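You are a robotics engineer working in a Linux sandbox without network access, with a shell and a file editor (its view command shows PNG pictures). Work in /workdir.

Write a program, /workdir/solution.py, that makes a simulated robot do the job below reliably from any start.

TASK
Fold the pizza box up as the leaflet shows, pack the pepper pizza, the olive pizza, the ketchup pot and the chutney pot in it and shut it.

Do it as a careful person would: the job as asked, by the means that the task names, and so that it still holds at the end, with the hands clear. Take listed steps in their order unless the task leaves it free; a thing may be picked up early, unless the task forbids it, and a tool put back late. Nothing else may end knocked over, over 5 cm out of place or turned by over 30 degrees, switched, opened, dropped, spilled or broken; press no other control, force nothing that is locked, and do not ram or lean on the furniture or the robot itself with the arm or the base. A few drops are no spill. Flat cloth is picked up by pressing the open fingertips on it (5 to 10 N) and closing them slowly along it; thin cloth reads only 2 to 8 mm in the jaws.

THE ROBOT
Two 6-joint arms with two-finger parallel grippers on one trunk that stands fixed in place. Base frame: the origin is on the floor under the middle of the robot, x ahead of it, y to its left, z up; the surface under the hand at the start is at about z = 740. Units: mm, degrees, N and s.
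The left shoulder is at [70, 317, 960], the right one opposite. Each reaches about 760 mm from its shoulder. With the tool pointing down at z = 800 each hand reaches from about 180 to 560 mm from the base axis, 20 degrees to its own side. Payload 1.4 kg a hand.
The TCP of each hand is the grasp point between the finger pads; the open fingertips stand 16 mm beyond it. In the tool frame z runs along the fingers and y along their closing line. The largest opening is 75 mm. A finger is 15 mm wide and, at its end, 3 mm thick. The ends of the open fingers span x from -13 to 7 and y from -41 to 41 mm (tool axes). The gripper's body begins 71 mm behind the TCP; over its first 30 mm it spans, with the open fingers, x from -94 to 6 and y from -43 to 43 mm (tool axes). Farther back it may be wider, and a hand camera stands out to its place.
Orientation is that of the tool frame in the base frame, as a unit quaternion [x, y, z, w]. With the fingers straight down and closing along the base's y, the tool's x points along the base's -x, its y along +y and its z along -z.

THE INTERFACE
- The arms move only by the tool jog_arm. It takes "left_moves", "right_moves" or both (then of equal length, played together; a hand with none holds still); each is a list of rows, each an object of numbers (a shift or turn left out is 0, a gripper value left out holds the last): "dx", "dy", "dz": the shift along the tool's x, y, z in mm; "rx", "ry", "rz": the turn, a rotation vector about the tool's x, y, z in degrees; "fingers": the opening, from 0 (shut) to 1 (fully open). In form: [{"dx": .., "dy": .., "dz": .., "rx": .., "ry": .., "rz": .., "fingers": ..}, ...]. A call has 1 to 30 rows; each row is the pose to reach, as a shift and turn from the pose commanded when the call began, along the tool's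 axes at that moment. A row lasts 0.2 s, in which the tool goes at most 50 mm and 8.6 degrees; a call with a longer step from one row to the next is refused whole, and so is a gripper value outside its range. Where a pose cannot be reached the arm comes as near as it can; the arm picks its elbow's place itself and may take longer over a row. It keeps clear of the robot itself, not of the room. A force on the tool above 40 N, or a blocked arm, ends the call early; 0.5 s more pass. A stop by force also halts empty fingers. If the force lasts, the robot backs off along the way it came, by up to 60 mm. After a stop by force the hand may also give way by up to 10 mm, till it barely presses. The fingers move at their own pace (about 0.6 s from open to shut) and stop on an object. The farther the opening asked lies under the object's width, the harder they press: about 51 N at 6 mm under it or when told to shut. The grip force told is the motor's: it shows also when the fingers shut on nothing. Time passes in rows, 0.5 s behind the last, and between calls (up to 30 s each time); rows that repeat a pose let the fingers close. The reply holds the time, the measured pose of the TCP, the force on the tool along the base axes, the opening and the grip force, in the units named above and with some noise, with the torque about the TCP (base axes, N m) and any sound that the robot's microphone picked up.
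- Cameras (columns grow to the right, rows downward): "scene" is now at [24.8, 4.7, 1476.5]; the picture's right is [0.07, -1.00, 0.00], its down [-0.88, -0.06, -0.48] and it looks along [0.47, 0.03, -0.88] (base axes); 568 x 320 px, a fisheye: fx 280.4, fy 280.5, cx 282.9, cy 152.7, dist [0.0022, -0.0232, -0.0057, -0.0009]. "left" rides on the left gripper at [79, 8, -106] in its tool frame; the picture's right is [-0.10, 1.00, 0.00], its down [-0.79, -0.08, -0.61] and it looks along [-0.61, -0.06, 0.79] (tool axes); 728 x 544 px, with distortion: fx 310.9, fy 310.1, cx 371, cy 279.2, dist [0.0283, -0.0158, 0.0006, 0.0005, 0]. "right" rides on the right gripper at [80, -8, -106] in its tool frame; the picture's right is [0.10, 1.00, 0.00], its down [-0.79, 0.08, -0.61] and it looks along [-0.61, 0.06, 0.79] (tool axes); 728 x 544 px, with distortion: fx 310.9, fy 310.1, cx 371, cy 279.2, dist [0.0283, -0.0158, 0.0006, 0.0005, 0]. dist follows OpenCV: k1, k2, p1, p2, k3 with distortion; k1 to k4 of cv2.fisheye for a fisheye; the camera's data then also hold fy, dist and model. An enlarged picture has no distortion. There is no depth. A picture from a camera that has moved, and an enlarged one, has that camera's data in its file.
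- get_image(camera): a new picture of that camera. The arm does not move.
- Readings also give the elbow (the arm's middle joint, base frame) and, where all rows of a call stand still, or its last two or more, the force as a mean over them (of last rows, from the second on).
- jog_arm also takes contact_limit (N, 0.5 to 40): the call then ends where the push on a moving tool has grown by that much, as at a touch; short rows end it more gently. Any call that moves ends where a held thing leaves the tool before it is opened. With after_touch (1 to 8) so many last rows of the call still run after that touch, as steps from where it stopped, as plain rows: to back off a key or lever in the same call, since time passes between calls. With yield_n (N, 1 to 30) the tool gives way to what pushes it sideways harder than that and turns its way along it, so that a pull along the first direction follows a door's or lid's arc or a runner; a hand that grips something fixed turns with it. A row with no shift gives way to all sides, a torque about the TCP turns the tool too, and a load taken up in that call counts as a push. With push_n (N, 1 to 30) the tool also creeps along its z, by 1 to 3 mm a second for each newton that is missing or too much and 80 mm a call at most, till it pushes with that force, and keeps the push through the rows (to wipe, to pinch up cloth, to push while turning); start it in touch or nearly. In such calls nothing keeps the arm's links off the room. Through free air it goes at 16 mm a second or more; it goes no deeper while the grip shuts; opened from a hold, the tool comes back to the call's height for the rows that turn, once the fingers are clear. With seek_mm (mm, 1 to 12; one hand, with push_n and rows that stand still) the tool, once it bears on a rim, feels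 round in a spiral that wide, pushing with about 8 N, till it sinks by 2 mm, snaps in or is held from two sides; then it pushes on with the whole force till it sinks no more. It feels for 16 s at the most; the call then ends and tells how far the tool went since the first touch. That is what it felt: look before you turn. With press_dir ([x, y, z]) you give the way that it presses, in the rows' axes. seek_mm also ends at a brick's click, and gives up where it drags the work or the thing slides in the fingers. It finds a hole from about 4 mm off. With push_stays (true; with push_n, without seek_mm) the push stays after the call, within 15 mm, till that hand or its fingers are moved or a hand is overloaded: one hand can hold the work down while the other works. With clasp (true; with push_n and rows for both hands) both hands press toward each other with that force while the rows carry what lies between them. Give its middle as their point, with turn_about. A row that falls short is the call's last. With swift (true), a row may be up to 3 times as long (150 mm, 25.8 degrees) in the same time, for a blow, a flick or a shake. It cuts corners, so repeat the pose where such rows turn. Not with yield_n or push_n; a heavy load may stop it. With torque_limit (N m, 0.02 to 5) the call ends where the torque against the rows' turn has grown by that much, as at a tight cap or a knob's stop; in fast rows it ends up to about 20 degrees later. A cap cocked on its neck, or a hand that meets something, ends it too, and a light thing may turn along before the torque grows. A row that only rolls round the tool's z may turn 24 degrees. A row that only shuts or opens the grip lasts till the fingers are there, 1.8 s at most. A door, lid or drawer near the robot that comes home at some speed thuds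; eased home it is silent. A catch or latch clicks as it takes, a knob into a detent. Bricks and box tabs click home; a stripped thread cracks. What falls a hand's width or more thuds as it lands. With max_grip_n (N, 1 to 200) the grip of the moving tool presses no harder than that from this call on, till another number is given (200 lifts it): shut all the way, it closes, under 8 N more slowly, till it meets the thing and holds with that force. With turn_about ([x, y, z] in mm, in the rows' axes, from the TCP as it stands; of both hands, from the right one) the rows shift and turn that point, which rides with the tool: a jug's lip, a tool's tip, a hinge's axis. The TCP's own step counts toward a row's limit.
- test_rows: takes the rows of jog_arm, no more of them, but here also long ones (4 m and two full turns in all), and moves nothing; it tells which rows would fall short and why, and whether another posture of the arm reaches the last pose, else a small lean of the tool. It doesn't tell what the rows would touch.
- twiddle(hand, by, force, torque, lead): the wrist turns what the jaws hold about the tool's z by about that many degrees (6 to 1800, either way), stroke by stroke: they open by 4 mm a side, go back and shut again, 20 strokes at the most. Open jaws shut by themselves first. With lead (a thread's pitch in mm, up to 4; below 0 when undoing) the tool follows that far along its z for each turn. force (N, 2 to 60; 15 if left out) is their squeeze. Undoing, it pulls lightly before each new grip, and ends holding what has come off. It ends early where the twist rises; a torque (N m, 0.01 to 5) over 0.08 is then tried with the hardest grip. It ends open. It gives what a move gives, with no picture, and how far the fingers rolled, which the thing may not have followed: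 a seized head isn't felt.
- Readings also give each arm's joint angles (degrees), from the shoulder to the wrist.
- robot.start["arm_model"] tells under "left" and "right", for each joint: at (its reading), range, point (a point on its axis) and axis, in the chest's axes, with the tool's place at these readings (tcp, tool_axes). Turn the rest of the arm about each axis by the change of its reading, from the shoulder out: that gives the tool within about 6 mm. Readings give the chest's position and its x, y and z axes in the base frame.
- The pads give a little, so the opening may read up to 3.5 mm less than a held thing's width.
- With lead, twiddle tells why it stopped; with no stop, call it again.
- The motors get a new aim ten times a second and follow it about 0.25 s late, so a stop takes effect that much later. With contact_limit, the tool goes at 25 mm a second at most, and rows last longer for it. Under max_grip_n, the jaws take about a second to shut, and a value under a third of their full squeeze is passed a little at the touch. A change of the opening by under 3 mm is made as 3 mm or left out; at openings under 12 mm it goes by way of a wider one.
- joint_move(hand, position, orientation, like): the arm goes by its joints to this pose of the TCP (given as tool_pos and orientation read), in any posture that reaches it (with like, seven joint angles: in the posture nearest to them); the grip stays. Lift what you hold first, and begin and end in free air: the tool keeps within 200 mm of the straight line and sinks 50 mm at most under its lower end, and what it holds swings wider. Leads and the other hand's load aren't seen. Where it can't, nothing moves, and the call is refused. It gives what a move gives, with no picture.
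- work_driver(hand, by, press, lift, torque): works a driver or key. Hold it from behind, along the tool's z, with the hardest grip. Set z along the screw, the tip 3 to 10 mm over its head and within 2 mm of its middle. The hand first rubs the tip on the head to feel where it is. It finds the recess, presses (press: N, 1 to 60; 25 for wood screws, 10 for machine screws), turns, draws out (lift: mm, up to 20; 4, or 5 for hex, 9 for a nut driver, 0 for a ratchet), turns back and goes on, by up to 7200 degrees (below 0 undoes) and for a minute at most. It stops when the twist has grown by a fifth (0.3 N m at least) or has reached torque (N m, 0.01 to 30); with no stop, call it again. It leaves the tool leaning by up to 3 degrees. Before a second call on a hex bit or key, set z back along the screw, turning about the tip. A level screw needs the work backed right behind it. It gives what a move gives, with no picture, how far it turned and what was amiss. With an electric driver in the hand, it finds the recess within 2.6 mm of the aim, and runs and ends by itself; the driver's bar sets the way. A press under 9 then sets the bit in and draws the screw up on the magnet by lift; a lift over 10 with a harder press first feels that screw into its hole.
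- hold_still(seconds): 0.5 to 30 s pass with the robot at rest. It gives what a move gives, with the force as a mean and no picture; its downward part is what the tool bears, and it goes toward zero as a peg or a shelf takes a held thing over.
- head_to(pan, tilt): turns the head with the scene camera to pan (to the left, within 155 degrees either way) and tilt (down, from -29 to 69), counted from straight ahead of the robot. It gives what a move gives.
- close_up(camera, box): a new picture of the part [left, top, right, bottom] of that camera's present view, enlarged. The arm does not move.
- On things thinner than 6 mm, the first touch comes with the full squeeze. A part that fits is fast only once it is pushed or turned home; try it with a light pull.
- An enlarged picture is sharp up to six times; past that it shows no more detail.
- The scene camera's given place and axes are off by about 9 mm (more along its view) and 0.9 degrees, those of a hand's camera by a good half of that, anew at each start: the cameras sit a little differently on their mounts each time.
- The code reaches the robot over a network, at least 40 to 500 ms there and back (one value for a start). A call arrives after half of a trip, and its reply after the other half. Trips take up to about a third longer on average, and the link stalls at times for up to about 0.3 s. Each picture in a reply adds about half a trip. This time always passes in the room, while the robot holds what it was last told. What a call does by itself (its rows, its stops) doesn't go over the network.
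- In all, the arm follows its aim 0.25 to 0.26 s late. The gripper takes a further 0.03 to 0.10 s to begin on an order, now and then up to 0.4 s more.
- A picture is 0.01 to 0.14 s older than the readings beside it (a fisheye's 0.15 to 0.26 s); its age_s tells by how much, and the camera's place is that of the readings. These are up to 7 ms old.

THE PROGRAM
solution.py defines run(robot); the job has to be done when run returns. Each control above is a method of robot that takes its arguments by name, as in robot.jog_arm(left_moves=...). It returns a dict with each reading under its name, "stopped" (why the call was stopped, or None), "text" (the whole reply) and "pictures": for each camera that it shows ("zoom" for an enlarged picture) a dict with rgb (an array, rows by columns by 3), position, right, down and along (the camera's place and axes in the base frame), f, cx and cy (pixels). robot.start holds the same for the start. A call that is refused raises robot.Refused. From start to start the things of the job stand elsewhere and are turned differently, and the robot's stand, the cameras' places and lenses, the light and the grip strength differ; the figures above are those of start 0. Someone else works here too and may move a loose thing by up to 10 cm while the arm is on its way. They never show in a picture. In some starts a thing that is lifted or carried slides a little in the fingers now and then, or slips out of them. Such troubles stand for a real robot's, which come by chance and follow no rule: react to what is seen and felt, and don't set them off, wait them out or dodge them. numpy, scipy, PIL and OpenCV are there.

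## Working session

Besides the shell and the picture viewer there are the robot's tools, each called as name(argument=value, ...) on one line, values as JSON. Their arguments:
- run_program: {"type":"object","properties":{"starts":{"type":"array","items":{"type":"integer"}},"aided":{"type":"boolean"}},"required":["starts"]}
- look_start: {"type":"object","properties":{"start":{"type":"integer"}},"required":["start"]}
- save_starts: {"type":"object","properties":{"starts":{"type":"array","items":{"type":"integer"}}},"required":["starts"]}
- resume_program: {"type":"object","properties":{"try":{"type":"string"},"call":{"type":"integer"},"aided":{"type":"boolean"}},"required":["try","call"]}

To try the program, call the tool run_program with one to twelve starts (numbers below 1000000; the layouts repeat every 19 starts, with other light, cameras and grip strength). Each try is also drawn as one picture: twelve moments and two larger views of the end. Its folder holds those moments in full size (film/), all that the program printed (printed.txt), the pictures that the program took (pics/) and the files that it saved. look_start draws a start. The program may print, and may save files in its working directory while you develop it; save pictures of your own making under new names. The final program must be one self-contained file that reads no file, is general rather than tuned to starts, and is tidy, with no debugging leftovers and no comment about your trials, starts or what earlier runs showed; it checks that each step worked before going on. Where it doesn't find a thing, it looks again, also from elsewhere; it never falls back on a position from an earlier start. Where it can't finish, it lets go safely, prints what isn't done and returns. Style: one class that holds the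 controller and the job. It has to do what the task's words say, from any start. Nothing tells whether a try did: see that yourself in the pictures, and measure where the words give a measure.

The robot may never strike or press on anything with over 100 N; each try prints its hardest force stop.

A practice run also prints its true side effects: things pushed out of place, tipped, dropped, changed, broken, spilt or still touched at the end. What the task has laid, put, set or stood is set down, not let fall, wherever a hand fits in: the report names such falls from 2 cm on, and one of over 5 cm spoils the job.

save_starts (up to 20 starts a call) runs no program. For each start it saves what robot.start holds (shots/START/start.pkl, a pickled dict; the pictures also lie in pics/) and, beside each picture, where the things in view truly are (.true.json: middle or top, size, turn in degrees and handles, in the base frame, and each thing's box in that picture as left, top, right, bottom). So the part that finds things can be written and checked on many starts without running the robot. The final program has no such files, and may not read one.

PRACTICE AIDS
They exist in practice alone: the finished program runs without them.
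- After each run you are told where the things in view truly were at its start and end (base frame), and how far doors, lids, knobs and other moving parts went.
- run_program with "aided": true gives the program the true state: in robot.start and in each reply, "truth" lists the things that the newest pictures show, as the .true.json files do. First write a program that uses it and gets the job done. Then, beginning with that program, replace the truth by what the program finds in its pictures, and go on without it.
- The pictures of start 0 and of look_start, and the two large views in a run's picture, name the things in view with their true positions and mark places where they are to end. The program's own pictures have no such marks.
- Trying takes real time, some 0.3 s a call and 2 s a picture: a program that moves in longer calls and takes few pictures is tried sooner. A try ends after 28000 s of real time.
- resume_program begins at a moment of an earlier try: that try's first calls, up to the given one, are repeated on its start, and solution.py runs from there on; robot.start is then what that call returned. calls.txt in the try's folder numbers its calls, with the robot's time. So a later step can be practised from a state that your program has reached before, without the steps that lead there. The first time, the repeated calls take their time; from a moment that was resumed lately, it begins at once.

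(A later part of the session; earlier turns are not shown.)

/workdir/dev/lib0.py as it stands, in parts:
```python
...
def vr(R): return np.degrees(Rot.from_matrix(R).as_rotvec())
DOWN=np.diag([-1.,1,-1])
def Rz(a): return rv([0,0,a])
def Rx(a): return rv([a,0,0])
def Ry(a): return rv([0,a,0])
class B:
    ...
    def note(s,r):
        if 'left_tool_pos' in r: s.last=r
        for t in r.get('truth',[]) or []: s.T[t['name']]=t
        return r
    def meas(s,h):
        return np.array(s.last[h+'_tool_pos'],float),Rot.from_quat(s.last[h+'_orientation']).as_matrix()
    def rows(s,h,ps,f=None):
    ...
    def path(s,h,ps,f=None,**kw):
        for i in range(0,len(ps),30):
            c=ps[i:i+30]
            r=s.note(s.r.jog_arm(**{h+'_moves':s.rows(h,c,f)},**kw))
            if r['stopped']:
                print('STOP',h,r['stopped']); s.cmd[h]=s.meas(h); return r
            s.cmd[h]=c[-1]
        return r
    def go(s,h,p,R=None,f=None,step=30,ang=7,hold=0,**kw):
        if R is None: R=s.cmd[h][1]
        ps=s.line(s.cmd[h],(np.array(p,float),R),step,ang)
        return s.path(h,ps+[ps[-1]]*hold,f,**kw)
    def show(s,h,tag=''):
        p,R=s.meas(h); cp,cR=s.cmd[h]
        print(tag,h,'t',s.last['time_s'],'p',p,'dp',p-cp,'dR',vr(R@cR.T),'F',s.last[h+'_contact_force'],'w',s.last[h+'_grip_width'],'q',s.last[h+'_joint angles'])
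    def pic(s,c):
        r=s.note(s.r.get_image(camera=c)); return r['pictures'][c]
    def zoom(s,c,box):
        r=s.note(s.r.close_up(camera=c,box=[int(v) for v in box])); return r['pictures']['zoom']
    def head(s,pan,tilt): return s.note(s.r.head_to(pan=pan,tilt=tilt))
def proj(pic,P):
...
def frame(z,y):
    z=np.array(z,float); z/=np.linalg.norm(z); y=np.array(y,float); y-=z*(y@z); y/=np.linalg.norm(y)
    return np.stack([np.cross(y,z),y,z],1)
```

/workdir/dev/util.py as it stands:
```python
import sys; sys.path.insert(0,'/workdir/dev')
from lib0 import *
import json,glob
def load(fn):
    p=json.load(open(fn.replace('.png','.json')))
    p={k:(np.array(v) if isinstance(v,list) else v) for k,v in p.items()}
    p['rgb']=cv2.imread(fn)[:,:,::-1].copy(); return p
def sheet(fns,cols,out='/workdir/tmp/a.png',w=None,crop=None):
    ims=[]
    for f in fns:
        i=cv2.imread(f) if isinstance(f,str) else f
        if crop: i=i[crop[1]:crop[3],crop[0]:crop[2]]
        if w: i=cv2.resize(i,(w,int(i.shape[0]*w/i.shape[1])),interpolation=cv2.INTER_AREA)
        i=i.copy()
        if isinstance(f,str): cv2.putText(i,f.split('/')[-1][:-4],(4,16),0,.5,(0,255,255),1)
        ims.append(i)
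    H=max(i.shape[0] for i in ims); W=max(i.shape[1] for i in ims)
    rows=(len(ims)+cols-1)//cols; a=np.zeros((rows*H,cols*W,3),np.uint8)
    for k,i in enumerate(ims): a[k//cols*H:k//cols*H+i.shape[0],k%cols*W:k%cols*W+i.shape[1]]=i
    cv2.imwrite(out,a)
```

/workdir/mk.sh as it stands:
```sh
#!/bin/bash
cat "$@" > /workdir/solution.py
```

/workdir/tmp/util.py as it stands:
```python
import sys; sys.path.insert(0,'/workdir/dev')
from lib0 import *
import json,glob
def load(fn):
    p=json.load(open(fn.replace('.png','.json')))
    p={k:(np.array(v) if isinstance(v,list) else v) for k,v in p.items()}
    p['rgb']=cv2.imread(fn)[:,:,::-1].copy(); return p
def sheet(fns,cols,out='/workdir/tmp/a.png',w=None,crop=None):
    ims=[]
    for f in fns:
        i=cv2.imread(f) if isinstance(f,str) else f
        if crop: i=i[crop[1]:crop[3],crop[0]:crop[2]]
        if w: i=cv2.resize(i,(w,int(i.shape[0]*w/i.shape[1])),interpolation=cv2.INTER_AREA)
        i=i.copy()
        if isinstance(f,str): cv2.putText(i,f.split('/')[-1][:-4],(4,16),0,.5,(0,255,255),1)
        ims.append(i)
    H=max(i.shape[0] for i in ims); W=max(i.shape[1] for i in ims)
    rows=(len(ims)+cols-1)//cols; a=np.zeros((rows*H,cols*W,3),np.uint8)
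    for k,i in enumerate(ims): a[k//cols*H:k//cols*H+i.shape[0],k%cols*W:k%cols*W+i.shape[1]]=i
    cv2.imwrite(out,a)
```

```bash
cd /workdir; cat >> dev/lib0.py <<'E'
SG={'left':-1,'right':1}
QLO=np.array([-148,-88,2,-88,2,-118.]);QHI=np.array([173,118,175,88,178,118.])
L1,L2,L3,L4,OFF,KNEE=264.0,252.3,73.8,166.5,44.0,13.77
def fk(h,q,links=False):
    s=SG[h]; R=Rz(s*q[0]); p=np.array([60,-300*s,960.])+R@[20,0,0]; P=[p]
    p=p+R@Ry(q[1])@[0,0,L1]; P.append(p)
    p=p+R@Ry(q[1]+q[2]-KNEE)@[0,0,L2]; P.append(p)
    R=R@Ry(q[1]+q[2]+q[3]); p=p+R@[0,0,L3]; P.append(p)
    R=R@Rx(s*(q[4]-90))@Rz(s*q[5])
    p=p+R@[OFF,0,L4]
    return (p,R,P) if links else (p,R)
def ik(h,p,R):
    s=SG[h]; W=p-R@[OFF,0,L4]-np.array([60,-300*s,960.])
    az=np.degrees(np.arctan2(W[1],W[0])); M=Rz(-az)@R
    pitch=np.degrees(np.arctan2(M[0,2],M[2,2]))%360
    q5=np.degrees(np.arcsin(-M[1,2]))
    N=Rx(-q5)@Ry(-pitch)@M; q6=np.degrees(np.arctan2(N[1,0],N[0,0]))
    r=np.hypot(W[0],W[1])-20-L3*np.sin(np.radians(pitch)); z=W[2]-L3*np.cos(np.radians(pitch))
    d=np.hypot(r,z); c=(d*d-L1*L1-L2*L2)/(2*L1*L2)
    if abs(c)>1: return None
    e=np.arccos(c); q2=np.degrees(np.arctan2(r,z)-np.arctan2(L2*np.sin(e),L1+L2*np.cos(e))); q3=np.degrees(e)+KNEE
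    return np.array([s*az,q2,q3,pitch-q2-q3,90+s*q5,s*q6])
def margin(h,p,R):
    q=ik(h,p,R)
    if q is None: return -99
    return min((q-QLO).min(),(QHI-q).min(),q[2]-KNEE-10)
E
cat > tmp/k.py <<'E'
from util import *
for s in range(0,19,3):
  d=pickle.load(open(f'shots/{s}/start.pkl','rb'))
  for h in ('left','right'):
    q=np.delete(d[h+'_joint angles'],2); p,R=fk(h,q); Rm=Rot.from_quat(d[h+'_orientation']).as_matrix()
    print(h,p-d[h+'_tool_pos'],vr(R@Rm.T),ik(h,np.array(d[h+'_tool_pos']),Rm)-q)
print(fk('right',[39.8, 23.0, 146.1, -80.7, 40.0, -117.5]), frame([0,1,0],[0.5,0,-0.87]))
print(fk('left',[26.6, 13.7,116.0, 63.1, 108.1, -49.1]))
E
python3 tmp/k.py
```

```text
left [ 0.06  0.08 -0.16] [0.02 0.02 0.04] [-0.01 -0.02 -0.02  0.04 -0.03 -0.06]
right [-0.15 -0.25 -0.17] [-0.05  0.06  0.01] [ 0.01 -0.01 -0.03 -0.03  0.02  0.03]
left [-0.2   0.17  0.02] [ 0.02 -0.01  0.04] [ 0.04  0.02 -0.02  0.02 -0.01 -0.  ]
right [-0.06  0.26 -0.31] [-0.09 -0.08  0.13] [-0.1  -0.06  0.02  0.03 -0.12  0.03]
left [ 0.06  0.03 -0.12] [-0.02  0.07 -0.06] [-0.02 -0.08  0.04 -0.04 -0.02  0.04]
right [ 0.16 -0.24 -0.07] [-0.1   0.08 -0.06] [ 0.03 -0.11  0.1  -0.1  -0.05 -0.03]
left [-0.36 -0.03 -0.12] [-0.02  0.08 -0.03] [-0.01  0.   -0.04 -0.03  0.05  0.02]
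right [ 0.    0.08 -0.04] [-0.02  0.    0.03] [-0.02 -0.02  0.03 -0.01 -0.01  0.01]
left [-0.07 -0.22 -0.02] [-0.01  0.07 -0.03] [-0.02 -0.06  0.06 -0.05  0.04  0.  ]
right [-0.14  0.32  0.36] [ 0.06 -0.01  0.03] [-0.05  0.    0.08 -0.04  0.04 -0.02]
left [-0.02 -0.19 -0.11] [-0.08 -0.04 -0.04] [-0.01  0.05 -0.08  0.1   0.06  0.03]
right [ 0.18 -0.07 -0.21] [0.07 0.   0.04] [ 0.05 -0.01 -0.04  0.08  0.06  0.09]
left [0.14 0.28 0.03] [0.01 0.01 0.03] [ 0.02 -0.07  0.11 -0.04 -0.02 -0.01]
right [0.15 0.23 0.18] [ 0.   -0.07  0.03] [-0.04  0.01  0.04  0.02 -0.03 -0.01]
(array([331.33,  59.43, 999.93]), array([[ 0.88,  0.48,  0.  ],
       [-0.01,  0.01,  1.  ],
       [ 0.48, -0.88,  0.02]])) [[ 0.87  0.5   0.  ]
 [-0.    0.    1.  ]
 [ 0.5  -0.87  0.  ]]
(array([304.95, 270.54, 896.33]), array([[-0.2 ,  0.98, -0.05],
       [ 0.9 ,  0.21,  0.37],
       [ 0.37,  0.03, -0.93]]))
```

```bash
cd /workdir; cat > dev/e2.py <<'E'
def run(robot):
    b=B(robot)
    b.go('right',[300,-100,1000],DOWN)
    b.head(0,60)
    def look(P,n):
        p=b.pic('scene'); u=proj(p,P)[0]; z=b.zoom('scene',[u[0]-n,u[1]-n,u[0]+n,u[1]+n])
    z=np.array([0.45,0.88,0.1]); P=np.array([400,130,1000.]); v=P-[25,5,1476]
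    Ra=frame(z,v); Rb=frame(z,np.cross(z,v))
    for R,f in ((Rb,1),(Rb,0),(Ra,0)):
        R=max((R,R@Rz(180)),key=lambda R:margin('right',P,R)); print(ik('right',P,R))
        b.go('right',P,R,f=f,hold=4); b.show('right')
        look(P-70*z,75); look(P-10*z,25)
E
./mk.sh dev/lib0.py dev/e2.py
```

```text
(no output)
```

run_program(starts=[0], aided=true)

```text
start 0: the program ran to its end; ended at 17 s after 17 calls; force stops 0; side effects: none; picture: runs/005_start0/film.png
truly, at the start (base frame, mm): pizza box middle [340.0, 123.0, 741.0], turned -179.0 degrees; pepper pizza middle [505.0, 614.0, 755.0], turned -40.0 degrees; pizza box inside top [340.0, 122.0, 743.0], turned -179.0 degrees; olive pizza middle [452.0, 547.0, 755.0], turned -36.0 degrees; ketchup pot middle [355.0, 486.0, 760.0], turned -38.0 degrees; chutney pot middle [415.0, 439.0, 760.0], turned -38.0 degrees; pizza box right back ear middle [215.0, 0.0, 741.0], turned to 0.0 degrees (shut 90.0, open 0.0); pizza box back wall middle [342.0, 1.0, 741.0], turned to -0.0 degrees (shut 90.0, open 0.0); pizza box right side middle [213.0, 121.0, 741.0], turned to 0.0 degrees (shut 90.0, open 0.0); pizza box right lid wing middle [227.0, -121.0, 741.0], turned to 0.0 degrees (shut 90.0, open 0.0); pizza box lid middle [344.0, -115.0, 741.0], turned to 0.0 degrees (shut 90.0, open 0.0); pizza box left back ear middle [468.0, 4.0, 741.0], turned to 0.0 degrees (shut 90.0, open 0.0); pizza box left side middle [466.0, 126.0, 741.0], turned to 0.0 degrees (shut 90.0, open 0.0); pizza box left lid wing middle [461.0, -116.0, 741.0], turned to 0.0 degrees (shut 90.0, open 0.0); pizza box right front ear middle [211.0, 243.0, 741.0], turned to -0.0 degrees (shut 90.0, open 0.0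); pizza box front wall middle [337.0, 245.0, 741.0], turned to -0.0 degrees (shut 90.0, open 0.0)
truly, at the end (base frame, mm): pizza box middle [340.0, 123.0, 741.0], turned -179.0 degrees; pepper pizza middle [505.0, 614.0, 755.0], turned -40.0 degrees; pizza box inside top [340.0, 122.0, 743.0], turned -179.0 degrees; olive pizza middle [452.0, 547.0, 755.0], turned -36.0 degrees; ketchup pot middle [355.0, 486.0, 760.0], turned -38.0 degrees; chutney pot middle [415.0, 439.0, 760.0], turned -38.0 degrees; box leaflet middle [601.0, 121.0, 873.0], turned -92.0 degrees; pizza box left side middle [466.0, 126.0, 741.0], turned to 0.0 degrees (shut 90.0, open 0.0); pizza box front wall middle [337.0, 245.0, 741.0], turned to -0.0 degrees (shut 90.0, open 0.0); pizza box left front ear middle [464.0, 248.0, 741.0], turned to -0.0 degrees (shut 90.0, open 0.0); pizza box back wall middle [342.0, 1.0, 741.0], turned to -0.0 degrees (shut 90.0, open 0.0); pizza box left back ear middle [468.0, 4.0, 741.0], turned to 0.0 degrees (shut 90.0, open 0.0); pizza box wall top middle [337.0, 273.0, 741.0], turned to -0.0 degrees (shut 90.0, open 0.0); pizza box inner wall middle [336.0, 301.0, 741.0], turned to 0.0 degrees (shut 90.0, open 0.0); pizza box right side middle [213.0, 121.0, 741.0], turned to 0.0 degrees (shut 90.0, open 0.0); pizza box right front ear middle [211.0, 243.0, 741.0], turned to -0.0 degrees (shut 90.0, open 0.0)
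truly, parts that move: pizza box right back ear turns from 90 (shut) to 0 (open) degrees: 0 at the start, 0 to 0 on the way, 0 at the end; pizza box back wall turns from 90 (shut) to 0 (open) degrees: -0 at the start, -0 to -0 on the way, -0 at the end; pizza box right side turns from 90 (shut) to 0 (open) degrees: 0 at the start, 0 to 0 on the way, 0 at the end; pizza box right lid wing turns from 90 (shut) to 0 (open) degrees: 0 at the start, 0 to 0 on the way, 0 at the end; pizza box lid turns from 90 (shut) to 0 (open) degrees: 0 at the start, 0 to 0 on the way, 0 at the end; pizza box left back ear turns from 90 (shut) to 0 (open) degrees: 0 at the start, 0 to 0 on the way, 0 at the end; pizza box left side turns from 90 (shut) to 0 (open) degrees: 0 at the start, 0 to 0 on the way, 0 at the end; pizza box left lid wing turns from 90 (shut) to 0 (open) degrees: 0 at the start, 0 to 0 on the way, 0 at the end
[ 49.81  25.28 125.57 -66.78  76.96 -27.55]
 right t 8.0 p [398.8 129.4 998.6] dp [-1.2 -0.6 -1.4] dR [-0.3   0.87 -0.39] F [-4.2, -3.9, 3.5] w 75.1 q [50.0, 24.8, 0.0, 125.8, -65.8, 77.5, -27.1]
[ 49.81  25.28 125.57 -66.78  76.96 -27.55]
 right t 11.1 p [399.  130.3 997.9] dp [-1.   0.3 -2.1] dR [-0.14  0.66 -0.03] F [-2.5, -3.1, 2.2] w 0.0 q [50.0, 25.3, 0.0, 125.7, -66.4, 77.3, -27.2]
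[ 41.45  31.29 121.05 -68.55  68.64  63.38]
 right t 16.3 p [401.  130.7 998.3] dp [ 1.   0.7 -1.7] dR [-0.71 -0.2  -0.31] F [-3.9, -3.7, 3.5] w 0.0 q [41.6, 31.2, 0.0, 120.9, -67.7, 69.0, 62.7]
```

```bash
cd /workdir; cat > tmp/m.py <<'E'
from util import *
f=sorted(glob.glob('runs/005_start0/pics/*zoom.png'))
ims=[(255*(cv2.imread(x)/255.)**0.6).astype(np.uint8) for x in f]
sheet(ims[0::2]+ims[1::2],3)
for x in f: print(json.load(open(x.replace('.png','.json'))))
E
python3 tmp/m.py
```

```text
{'position': [27.0, -0.1, 1478.5], 'right': [-0.0014, -1.0, 0.0], 'down': [-0.8663, 0.0012, -0.4995], 'along': [0.4995, -0.0007, -0.8663], 'f': 972.6, 'cx': 413.7, 'cy': 385.8, 'age_s': 0.21}
{'position': [27.0, -0.1, 1478.5], 'right': [-0.0014, -1.0, 0.0], 'down': [-0.8663, 0.0012, -0.4995], 'along': [0.4995, -0.0007, -0.8663], 'f': 2118.9, 'cx': 729.1, 'cy': 572.4, 'age_s': 0.215}
{'position': [27.0, -0.1, 1478.5], 'right': [-0.0014, -1.0, 0.0], 'down': [-0.8663, 0.0012, -0.4995], 'along': [0.4995, -0.0007, -0.8663], 'f': 972.6, 'cx': 413.7, 'cy': 385.8, 'age_s': 0.2}
{'position': [27.0, -0.1, 1478.5], 'right': [-0.0014, -1.0, 0.0], 'down': [-0.8663, 0.0012, -0.4995], 'along': [0.4995, -0.0007, -0.8663], 'f': 2118.9, 'cx': 729.1, 'cy': 572.4, 'age_s': 0.205}
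{'position': [27.0, -0.1, 1478.5], 'right': [-0.0014, -1.0, 0.0], 'down': [-0.8663, 0.0012, -0.4995], 'along': [0.4995, -0.0007, -0.8663], 'f': 972.6, 'cx': 413.7, 'cy': 385.8, 'age_s': 0.197}
{'position': [27.0, -0.1, 1478.5], 'right': [-0.0014, -1.0, 0.0], 'down': [-0.8663, 0.0012, -0.4995], 'along': [0.4995, -0.0007, -0.8663], 'f': 2118.9, 'cx': 729.1, 'cy': 572.4, 'age_s': 0.212}
```

View /workdir/tmp/a.png

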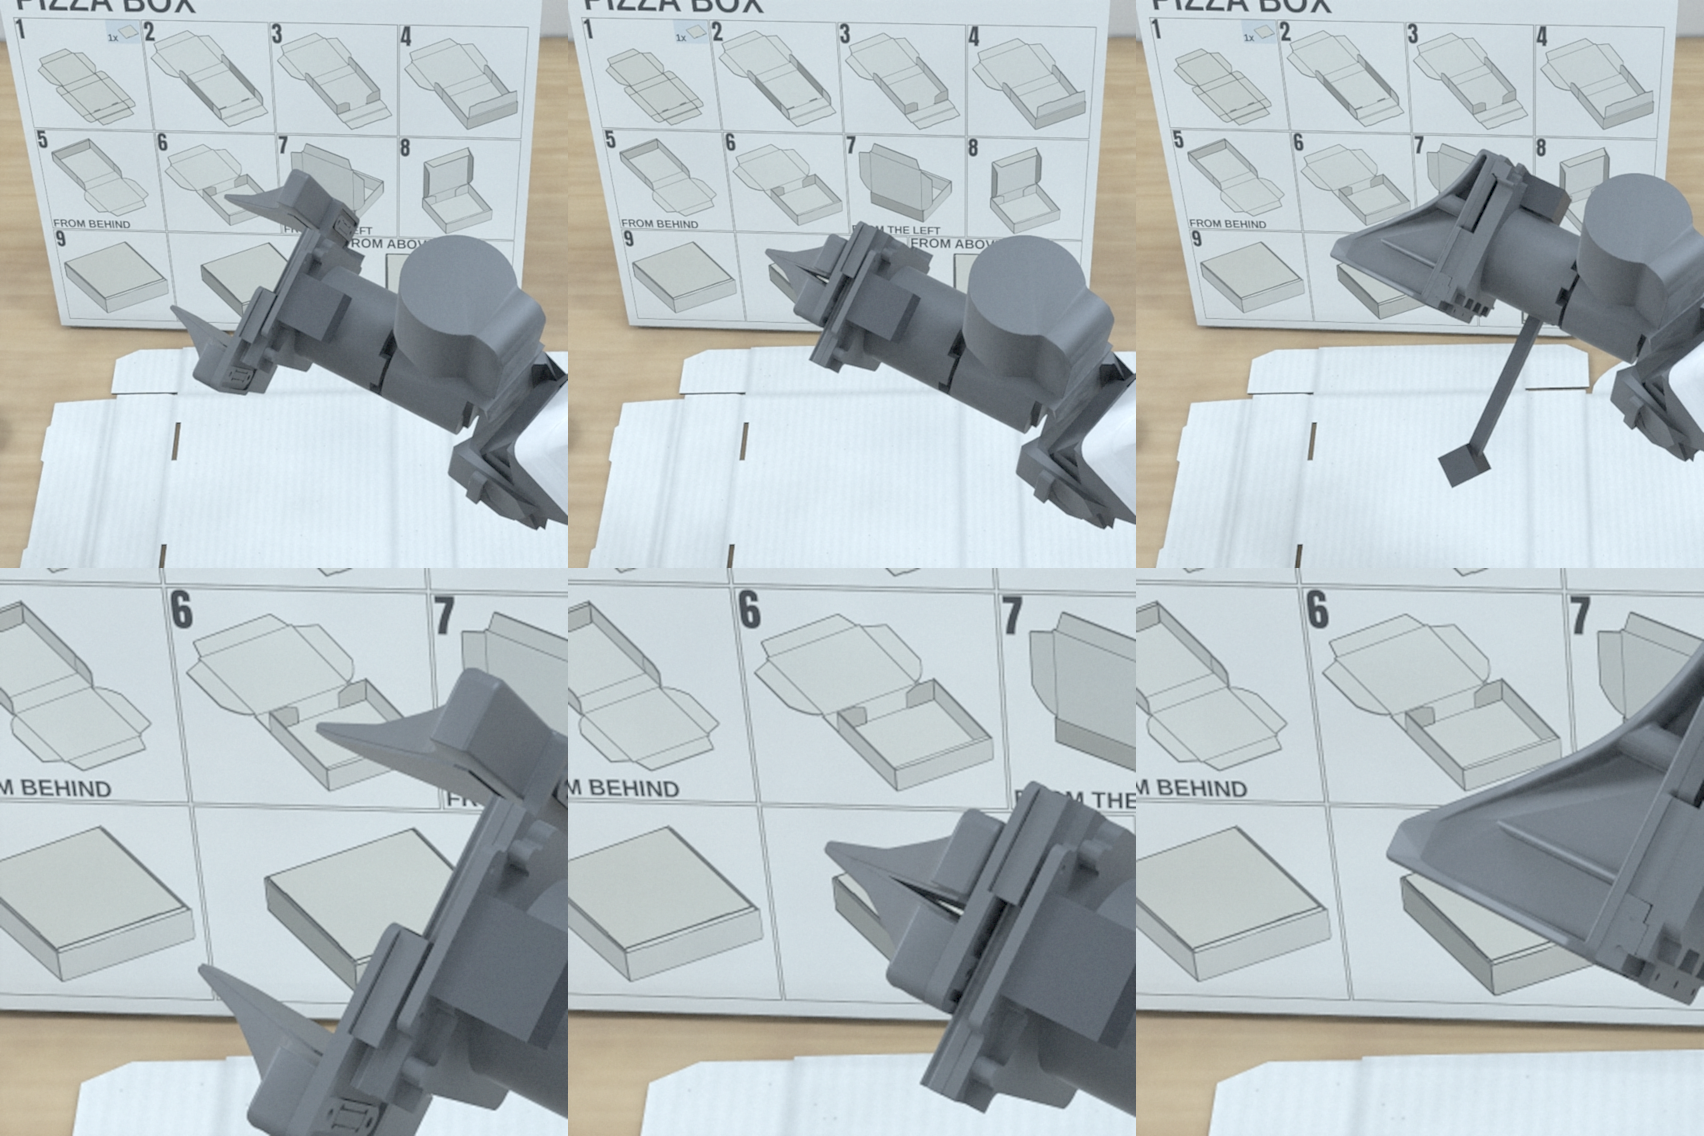

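```bash
cd /workdir; cat >> dev/lib0.py <<'E'
def both(s,L,Rr,fl=None,fr=None,**kw):
    n=max(len(L),len(Rr)); L=L+[L[-1]]*(n-len(L)); Rr=Rr+[Rr[-1]]*(n-len(Rr))
    for i in range(0,n,30):
        a,c=L[i:i+30],Rr[i:i+30]
        r=s.note(s.r.jog_arm(left_moves=s.rows('left',a,fl),right_moves=s.rows('right',c,fr),**kw))
        if r['stopped']:
            print('STOP',r['stopped']); s.cmd={h:s.meas(h) for h in s.cmd}; return r
        s.cmd['left'],s.cmd['right']=a[-1],c[-1]
    return r
B.both=both
def tip(s,h,P,R=None,**kw):
    if R is None: R=s.cmd[h][1]
    return s.go(h,np.array(P,float)-R@[0,0,16],R,**kw)
B.tip=tip
def st(s,h,tag=''):
    p,R=s.meas(h); cp,cR=s.cmd[h]; t=p+R@[0,0,16]; c=cp+cR@[0,0,16]
    print(tag,h[0],'cmd',c.round(1),'tip',t.round(1),'dR',vr(R@cR.T).round(1),'F',s.last[h+'_contact_force'],s.ang())
B.st=st
def ang(s):
    T=s.T; o=' '.join(f"{n[10:].replace(' ','')}={t['now']:.0f}" for n,t in T.items() if abs(t.get('now',0))>0.5)
    return o+' box '+str(T['pizza box']['centre'])+str(T['pizza box']['yaw'])+' '+str(T['pizza box']['tilt']) if T else ''
B.ang=ang
def look(s,P,n=40):
    if not hasattr(s,'sc'): s.sc=s.pic('scene')
    u=proj(s.sc,P)[0]; return s.zoom('scene',[u[0]-n,u[1]-n,u[0]+n,u[1]+n])
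B.look=look
E
cat > dev/e3.py <<'E'
def run(robot):
    b=B(robot)
    RR=Rx(25)@DOWN; RL=Rx(-25)@DOWN
    b.tip('right',[346,-270,800],RR,f=0)
    b.head(-15,60)
    b.tip('left',[345,-60,900],RL,f=0); b.tip('left',[345,-60,770]); b.st('left')
    for z in range(760,725,-5): b.tip('left',[345,-60,z],hold=1); b.st('left')
    for z in range(760,725,-5): b.tip('right',[346,-270,z],hold=1); b.st('right')
    b.look([346,-240,741],25)
    for y in range(-265,-225,5): b.tip('right',[346,y,732],hold=1); b.st('right')
    b.look([346,-240,741],25); b.pic('right')
    for z in range(737,775,5): b.tip('right',[346,-228+(z-737)*.3,z],hold=1); b.st('right')
    b.look([346,-240,741],25); b.pic('right'); b.st('right')
E
./mk.sh dev/lib0.py dev/e3.py
```

```text
(no output)
```

run_program(starts=[0], aided=true)

```text
start 0: the program ran to its end; ended at 46 s after 40 calls; force stops 2, the hardest at 44 N; side effects: box lid is still touched; box flap is still touched; picture: runs/006_start0/film.png
truly, at the start (base frame, mm): pizza box middle [340.0, 123.0, 741.0], turned -179.0 degrees; pepper pizza middle [505.0, 614.0, 755.0], turned -40.0 degrees; pizza box inside top [340.0, 122.0, 743.0], turned -179.0 degrees; olive pizza middle [452.0, 547.0, 755.0], turned -36.0 degrees; ketchup pot middle [355.0, 486.0, 760.0], turned -38.0 degrees; chutney pot middle [415.0, 439.0, 760.0], turned -38.0 degrees; pizza box right back ear middle [215.0, 0.0, 741.0], turned to 0.0 degrees (shut 90.0, open 0.0); pizza box back wall middle [342.0, 1.0, 741.0], turned to -0.0 degrees (shut 90.0, open 0.0); pizza box right side middle [213.0, 121.0, 741.0], turned to 0.0 degrees (shut 90.0, open 0.0); pizza box right lid wing middle [227.0, -121.0, 741.0], turned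 to 0.0 degrees (shut 90.0, open 0.0); pizza box lid middle [344.0, -115.0, 741.0], turned to 0.0 degrees (shut 90.0, open 0.0); pizza box left back ear middle [468.0, 4.0, 741.0], turned to 0.0 degrees (shut 90.0, open 0.0); pizza box left side middle [466.0, 126.0, 741.0], turned to 0.0 degrees (shut 90.0, open 0.0); pizza box left lid wing middle [461.0, -116.0, 741.0], turned to 0.0 degrees (shut 90.0, open 0.0); pizza box right front ear middle [211.0, 243.0, 741.0], turned to -0.0 degrees (shut 90.0, open 0.0); pizza box front wall middle [337.0, 245.0, 741.0], turned to -0.0 degrees (shut 90.0, open 0.0)
truly, at the end (base frame, mm): pizza box middle [342.0, 129.0, 742.0], turned 180.0 degrees; pepper pizza middle [505.0, 614.0, 755.0], turned -40.0 degrees; pizza box inside top [342.0, 128.0, 743.0], turned 180.0 degrees; olive pizza middle [452.0, 547.0, 755.0], turned -36.0 degrees; ketchup pot middle [355.0, 486.0, 760.0], turned -38.0 degrees; chutney pot middle [415.0, 439.0, 760.0], turned -38.0 degrees; pizza box lid flap middle [340.0, -220.0, 761.0], turned to 11.7 degrees (shut 90.0, open 0.0); pizza box back wall middle [341.0, 8.0, 741.0], turned to -0.0 degrees (shut 90.0, open 0.0); pizza box lid middle [340.0, -109.0, 748.0], turned to 4.3 degrees (shut 90.0, open 0.0); pizza box left lid wing middle [457.0, -113.0, 749.0], turned to 0.1 degrees (shut 90.0, open 0.0); pizza box left back ear middle [468.0, 7.0, 742.0], turned to 0.0 degrees (shut 90.0, open 0.0); pizza box right lid wing middle [224.0, -111.0, 749.0], turned to 0.1 degrees (shut 90.0, open 0.0); pizza box right back ear middle [215.0, 9.0, 742.0], turned to 0.0 degrees (shut 90.0, open 0.0); pizza box left side middle [469.0, 128.0, 742.0], turned to 0.0 degrees (shut 90.0, open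 0.0); pizza box right side middle [216.0, 130.0, 742.0], turned to 0.0 degrees (shut 90.0, open 0.0); pizza box front wall middle [343.0, 251.0, 742.0], turned to 0.0 degrees (shut 90.0, open 0.0)
truly, parts that move: pizza box right back ear turns from 90 (shut) to 0 (open) degrees: 0 at the start, 0 to 0 on the way, 0 at the end; pizza box back wall turns from 90 (shut) to 0 (open) degrees: -0 at the start, -0 to -0 on the way, -0 at the end; pizza box right side turns from 90 (shut) to 0 (open) degrees: 0 at the start, 0 to 0 on the way, 0 at the end; pizza box right lid wing turns from 90 (shut) to 0 (open) degrees: 0 at the start, 0 to 0.1 on the way, 0.1 at the end; pizza box lid turns from 90 (shut) to 0 (open) degrees: 0 at the start, 0 to 4.3 on the way, 4.3 at the end; pizza box left back ear turns from 90 (shut) to 0 (open) degrees: 0 at the start, 0 to 0 on the way, 0 at the end; pizza box left side turns from 90 (shut) to 0 (open) degrees: 0 at the start, 0 to 0 on the way, 0 at the end; pizza box left lid wing turns from 90 (shut) to 0 (open) degrees: 0 at the start, 0 to 0.1 on the way, 0.1 at the end
0.  732.] tip [ 343.1 -269.   738. ] dR [-1.7  0.9  0.2] F [2.7, -14.3, 22.8]  box [339.0, 122.0, 742.0]-179.0 0
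 r cmd [ 346. -255.  732.] tip [ 342.4 -268.3  737.6] dR [-2.9  1.   0.4] F [3.2, -17.4, 26.9]  box [339.0, 122.0, 742.0]-179.0 0
 r cmd [ 346. -250.  732.] tip [ 342.5 -268.   737.6] dR [-4.   0.9  0.7] F [3.2, -18.2, 29.0]  box [339.0, 122.0, 742.0]-179.0 0
 r cmd [ 346. -245.  732.] tip [ 341.2 -267.4  736. ] dR [-5.4  1.1  1.1] F [3.9, -18.7, 30.2]  box [339.0, 122.0, 742.0]-179.0 0
 r cmd [ 346. -240.  732.] tip [ 340.5 -267.1  735.3] dR [-6.6  1.   1.5] F [2.5, -20.7, 30.4]  box [339.0, 122.0, 742.0]-179.0 0
STOP right stopped in row 2 (right hand): the force on the tool passed its limit at 42 N (the readings are from after the stop); the commanded pose is now the measured one
 r cmd [ 345.1 -268.7  738.7] tip [ 345.1 -268.7  738.7] dR [0. 0. 0.] F [1.0, -4.9, 16.9]  box [339.0, 122.0, 742.0]-179.0 0
STOP right stopped in row 3 (right hand): the force on the tool passed its limit at 44 N (the readings are from after the stop); the commanded pose is now the measured one
 r cmd [ 344.8 -269.   738.8] tip [ 344.8 -269.   738.8] dR [0. 0. 0.] F [-0.7, -1.9, 14.3]  box [339.0, 122.0, 742.0]-179.0 0
 r cmd [ 346. -228.  737.] tip [ 343.5 -264.9  737.5] dR [-9.  -0.2  3.9] F [2.1, -15.2, 22.8]  box [339.0, 121.0, 741.0]-179.0 0
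 r cmd [ 346.  -226.5  742. ] tip [ 344.  -259.4  738.6] dR [-8.3 -0.4  3.1] F [5.0, -9.7, 10.9]  box [339.0, 121.0, 741.0]-179.0 0
 r cmd [ 346. -225.  747.] tip [ 340.5 -244.8  740.5] dR [-5.   0.3  2.5] F [-1.3, -7.7, -1.0] lidflap=1 box [340.0, 126.0, 741.0]-180.0 0
 r cmd [ 346.  -223.5  752. ] tip [ 338.5 -242.1  744.4] dR [-4.7  0.7  2.4] F [0.0, -6.4, -5.9] lidflap=5 box [342.0, 129.0, 742.0]180.0 0
 r cmd [ 346. -222.  757.] tip [ 338.1 -241.2  749.7] dR [-4.6  0.7  2.4] F [1.4, -7.8, -6.2] lid=1 lidflap=8 box [342.0, 129.0, 742.0]180.0 0
 r cmd [ 346.  -220.5  762. ] tip [ 338.2 -240.5  755. ] dR [-4.7  1.   2.7] F [0.6, -9.5, -6.0] lid=2 lidflap=9 box [342.0, 129.0, 742.0]180.0 0
 r cmd [ 346. -219.  767.] tip [ 337.8 -239.5  760. ] dR [-5.   0.9  2.8] F [1.0, -9.7, -5.9] lid=3 lidflap=10 box [342.0, 129.0, 742.0]180.0 0
 r cmd [ 346.  -217.5  772. ] tip [ 337.6 -238.5  765.5] dR [-5.   0.9  2.8] F [1.5, -10.1, -6.5] lid=4 lidflap=12 box [342.0, 129.0, 742.0]180.0 0
 r cmd [ 346.  -217.5  772. ] tip [ 337.6 -238.5  765.5] dR [-5.   0.9  2.8] F [1.5, -10.1, -6.5] lid=4 lidflap=12 box [342.0, 129.0, 742.0]180.0 0
```

```bash
cd /workdir; cat runs/006_start0/printed.txt | cut -c1-200; cat > tmp/v.py <<'E'
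from util import *
import sys,os
d=sorted(glob.glob('/workdir/runs/*'),key=os.path.getmtime)[-1] if sys.argv[1]=='-' else glob.glob(f'/workdir/runs/{int(sys.argv[1]):03d}_*')[0]
pat=sys.argv[2].split(','); cols=int(sys.argv[3]); w=int(sys.argv[4])
f=[x for x in sorted(glob.glob(d+'/pics/*.png')) if any(p in os.path.basename(x) for p in pat) and '000_' not in os.path.basename(x)]
if len(sys.argv)>5: f=eval('f['+sys.argv[5]+']')
print(d,len(f)); sheet(f,cols,w=w)
E
python3 tmp/v.py - zoom,right 3 500
```

```text
 l cmd [345. -60. 770.] tip [342.6 -55.  770.7] dR [1.3 0.5 0. ] F [-1.0, 0.5, 3.5]  box [340.0, 123.0, 741.0]-179.0 0
 l cmd [345. -60. 760.] tip [345.6 -57.9 761.8] dR [ 0.6 -0.3  0.1] F [-0.6, 0.3, 4.1]  box [340.0, 123.0, 741.0]-179.0 0
 l cmd [345. -60. 755.] tip [345.4 -58.7 756.5] dR [ 0.6 -0.2 -0.1] F [-0.5, 0.8, 3.2]  box [340.0, 123.0, 741.0]-179.0 0
 l cmd [345. -60. 750.] tip [346.2 -58.6 751.7] dR [ 0.6 -0.3  0.1] F [-0.4, 0.0, 4.2]  box [340.0, 123.0, 741.0]-179.0 0
 l cmd [345. -60. 745.] tip [344.6 -59.5 749.4] dR [-0.1  0.3 -0.2] F [-2.6, 3.0, 8.7]  box [340.0, 123.0, 741.0]-179.0 0
 l cmd [345. -60. 740.] tip [344.  -59.5 748. ] dR [-0.4  1.1 -0.2] F [-3.8, 8.3, 16.8]  box [340.0, 123.0, 742.0]-179.0 0
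 l cmd [345. -60. 735.] tip [343.3 -59.5 747.1] dR [-0.7  1.4 -0.2] F [0.4, 8.9, 22.0]  box [340.0, 123.0, 742.0]-179.0 0
 l cmd [345. -60. 730.] tip [342.9 -59.9 746.1] dR [-1.   2.1 -0.2] F [-0.3, 12.5, 30.0]  box [339.0, 123.0, 742.0]-179.0 0
 r cmd [ 346. -270.  760.] tip [ 345.1 -271.7  760.6] dR [-0.8  0.3 -0.3] F [0.0, -0.6, 2.6]  box [339.0, 123.0, 742.0]-179.0 0
 r cmd [ 346. -270.  755.] tip [ 345.7 -272.1  756. ] dR [-0.8  0.1 -0.4] F [1.0, -0.2, 3.1]  box [339.0, 123.0, 742.0]-179.0 0
 r cmd [ 346. -270.  750.] tip [ 345.6 -272.3  751. ] dR [-0.8  0.2 -0.4] F [-1.5, 0.0, 2.5]  box [339.0, 123.0, 742.0]-179.0 0
 r cmd [ 346. -270.  745.] tip [ 346.1 -271.6  746.7] dR [-0.8  0.1 -0.3] F [-0.8, -1.0, 3.9]  box [339.0, 123.0, 742.0]-179.0 0
 r cmd [ 346. -270.  740.] tip [ 346.2 -271.3  741.6] dR [-0.8  0.  -0.2] F [-0.3, -0.3, 2.8]  box [339.0, 122.0, 742.0]-179.0 0
 r cmd [ 346. -270.  735.] tip [ 345.7 -270.8  739.4] dR [-0.4  0.2 -0.3] F [-2.5, -2.7, 12.4]  box [339.0, 122.0, 742.0]-179.0 0
 r cmd [ 346. -270.  730.] tip [ 345.5 -270.6  738.6] dR [ 0.2  0.6 -0.6] F [-0.6, -6.2, 22.8]  box [339.0, 122.0, 742.0]-179.0 0
 r cmd [ 346. -265.  732.] tip [ 345.2 -269.8  738.9] dR [-0.4  0.6 -0.2] F [1.9, -12.8, 19.7]  box [339.0, 122.0, 742.0]-179.0 0
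 r cmd [ 346. -260.  732.] tip [ 343.1 -269.   738. ] dR [-1.7  0.9  0.2] F [2.7, -14.3, 22.8]  box [339.0, 122.0, 742.0]-179.0 0
 r cmd [ 346. -255.  732.] tip [ 342.4 -268.3  737.6] dR [-2.9  1.   0.4] F [3.2, -17.4, 26.9]  box [339.0, 122.0, 742.0]-179.0 0
 r cmd [ 346. -250.  732.] tip [ 342.5 -268.   737.6] dR [-4.   0.9  0.7] F [3.2, -18.2, 29.0]  box [339.0, 122.0, 742.0]-179.0 0
 r cmd [ 346. -245.  732.] tip [ 341.2 -267.4  736. ] dR [-5.4  1.1  1.1] F [3.9, -18.7, 30.2]  box [339.0, 122.0, 742.0]-179.0 0
 r cmd [ 346. -240.  732.] tip [ 340.5 -267.1  735.3] dR [-6.6  1.   1.5] F [2.5, -20.7, 30.4]  box [339.0, 122.0, 742.0]-179.0 0
STOP right stopped in row 2 (right hand): the force on the tool passed its limit at 42 N (the readings are from after the stop); the commanded pose is now the measured one
 r cmd [ 345.1 -268.7  738.7] tip [ 345.1 -268.7  738.7] dR [0. 0. 0.] F [1.0, -4.9, 16.9]  box [339.0, 122.0, 742.0]-179.0 0
STOP right stopped in row 3 (right hand): the force on the tool passed its limit at 44 N (the readings are from after the stop); the commanded pose is now the measured one
 r cmd [ 344.8 -269.   738.8] tip [ 344.8 -269.   738.8] dR [0. 0. 0.] F [-0.7, -1.9, 14.3]  box [339.0, 122.0, 742.0]-179.0 0
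 r cmd [ 346. -228.  737.] tip [ 343.5 -264.9  737.5] dR [-9.  -0.2  3.9] F [2.1, -15.2, 22.8]  box [339.0, 121.0, 741.0]-179.0 0
 r cmd [ 346.  -226.5  742. ] tip [ 344.  -259.4  738.6] dR [-8.3 -0.4  3.1] F [5.0, -9.7, 10.9]  box [339.0, 121.0, 741.0]-179.0 0
 r cmd [ 346. -225.  747.] tip [ 340.5 -244.8  740.5] dR [-5.   0.3  2.5] F [-1.3, -7.7, -1.0] lidflap=1 box [340.0, 126.0, 741.0]-180.0 0
 r cmd [ 346.  -223.5  752. ] tip [ 338.5 -242.1  744.4] dR [-4.7  0.7  2.4] F [0.0, -6.4, -5.9] lidflap=5 box [342.0, 129.0, 742.0]180.0 0
 r cmd [ 346. -222.  757.] tip [ 338.1 -241.2  749.7] dR [-4.6  0.7  2.4] F [1.4, -7.8, -6.2] lid=1 lidflap=8 box [342.0, 129.0, 742.0]180.0 0
 r cmd [ 346.  -220.5  762. ] tip [ 338.2 -240.5  755. ] dR [-4.7  1.   2.7] F [0.6, -9.5, -6.0] lid=2 lidflap=9 box [342.0, 129.0, 742.0]180.0 0
 r cmd [ 346. -219.  767.] tip [ 337.8 -239.5  760. ] dR [-5.   0.9  2.8] F [1.0, -9.7, -5.9] lid=3 lidflap=10 box [342.0, 129.0, 742.0]180.0 0
 r cmd [ 346.  -217.5  772. ] tip [ 337.6 -238.5  765.5] dR [-5.   0.9  2.8] F [1.5, -10.1, -6.5] lid=4 lidflap=12 box [342.0, 129.0, 742.0]180.0 0
 r cmd [ 346.  -217.5  772. ] tip [ 337.6 -238.5  765.5] dR [-5.   0.9  2.8] F [1.5, -10.1, -6.5] lid=4 lidflap=12 box [342.0, 129.0, 742.0]180.0 0
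/workdir/runs/006_start0 5
```

View /workdir/tmp/a.png

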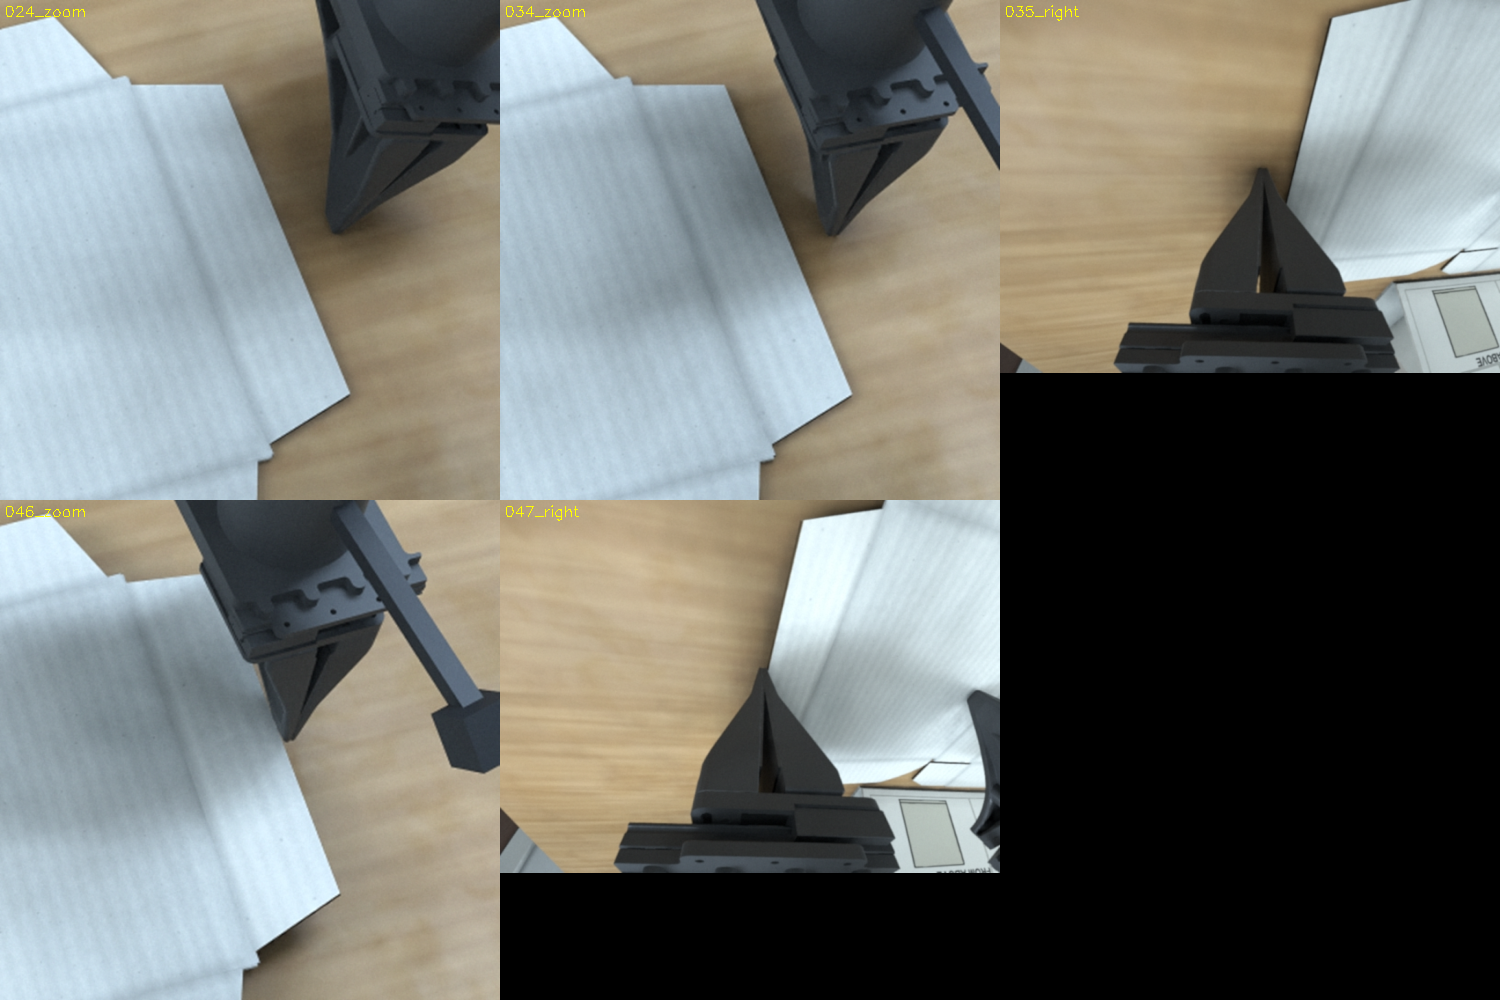

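```bash
cd /workdir; cat > tmp/m.py <<'E'
from util import *
s=4.
ims=[]
for k in range(19):
    p=load(f'shots/{k}/pics/000_scene.png')
    Y,X=np.meshgrid(np.arange(700,-800,-s),np.arange(1000,-200,-s))
    u=proj(p,np.stack([X.ravel(),Y.ravel(),np.full(X.size,741.)],1)).reshape(X.shape+(2,)).astype(np.float32)
    im=cv2.remap(p['rgb'][:,:,::-1],u[...,0],u[...,1],cv2.INTER_LINEAR).copy()
    f=lambda x,y:(int((700-y)/s),int((1000-x)/s))
    T={}
    for c in ['scene','left','right']:
        for x in json.load(open(f'shots/{k}/pics/000_{c}.true.json'))['things']: T[x['name']]=x
    b=T['pizza box']; R=Rz(b['yaw'])
    o=[(-100,-205),(100,-205),(100,-150),(152,-150),(152,150),(137,330),(80,371),(-80,371),(-137,330),(-152,150),(-152,-150),(-100,-150)]
    cv2.polylines(im,[np.array([f(*(R@[x,y,0]+b['centre'])[:2]) for x,y in o])],True,(0,0,255),1)
    for y in (300,-300): cv2.circle(im,f(60,y),4,(0,255,0),-1); cv2.circle(im,f(60,y),int(535/s),(0,255,0),1)
    cv2.putText(im,str(k),(10,30),0,1,(0,255,255),2)
    ims.append(im)
    if 'box leaflet' in T: print(k,T['box leaflet'])
sheet(ims,5)
E
python3 tmp/m.py
```

```text
8 {'name': 'box leaflet', 'centre': [530.0, -304.0, 873.0], 'size': [420.0, 193.0, 265.0], 'yaw': -144.0, 'tilt': 0, 'foot_top_z': [740.0, 1005.0], 'box': [-13, 76, 358, 571]}
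9 {'name': 'box leaflet', 'centre': [468.0, -375.0, 873.0], 'size': [420.0, 193.0, 265.0], 'yaw': -130.0, 'tilt': 0, 'foot_top_z': [740.0, 1005.0], 'box': [-13, 89, 308, 571]}
```

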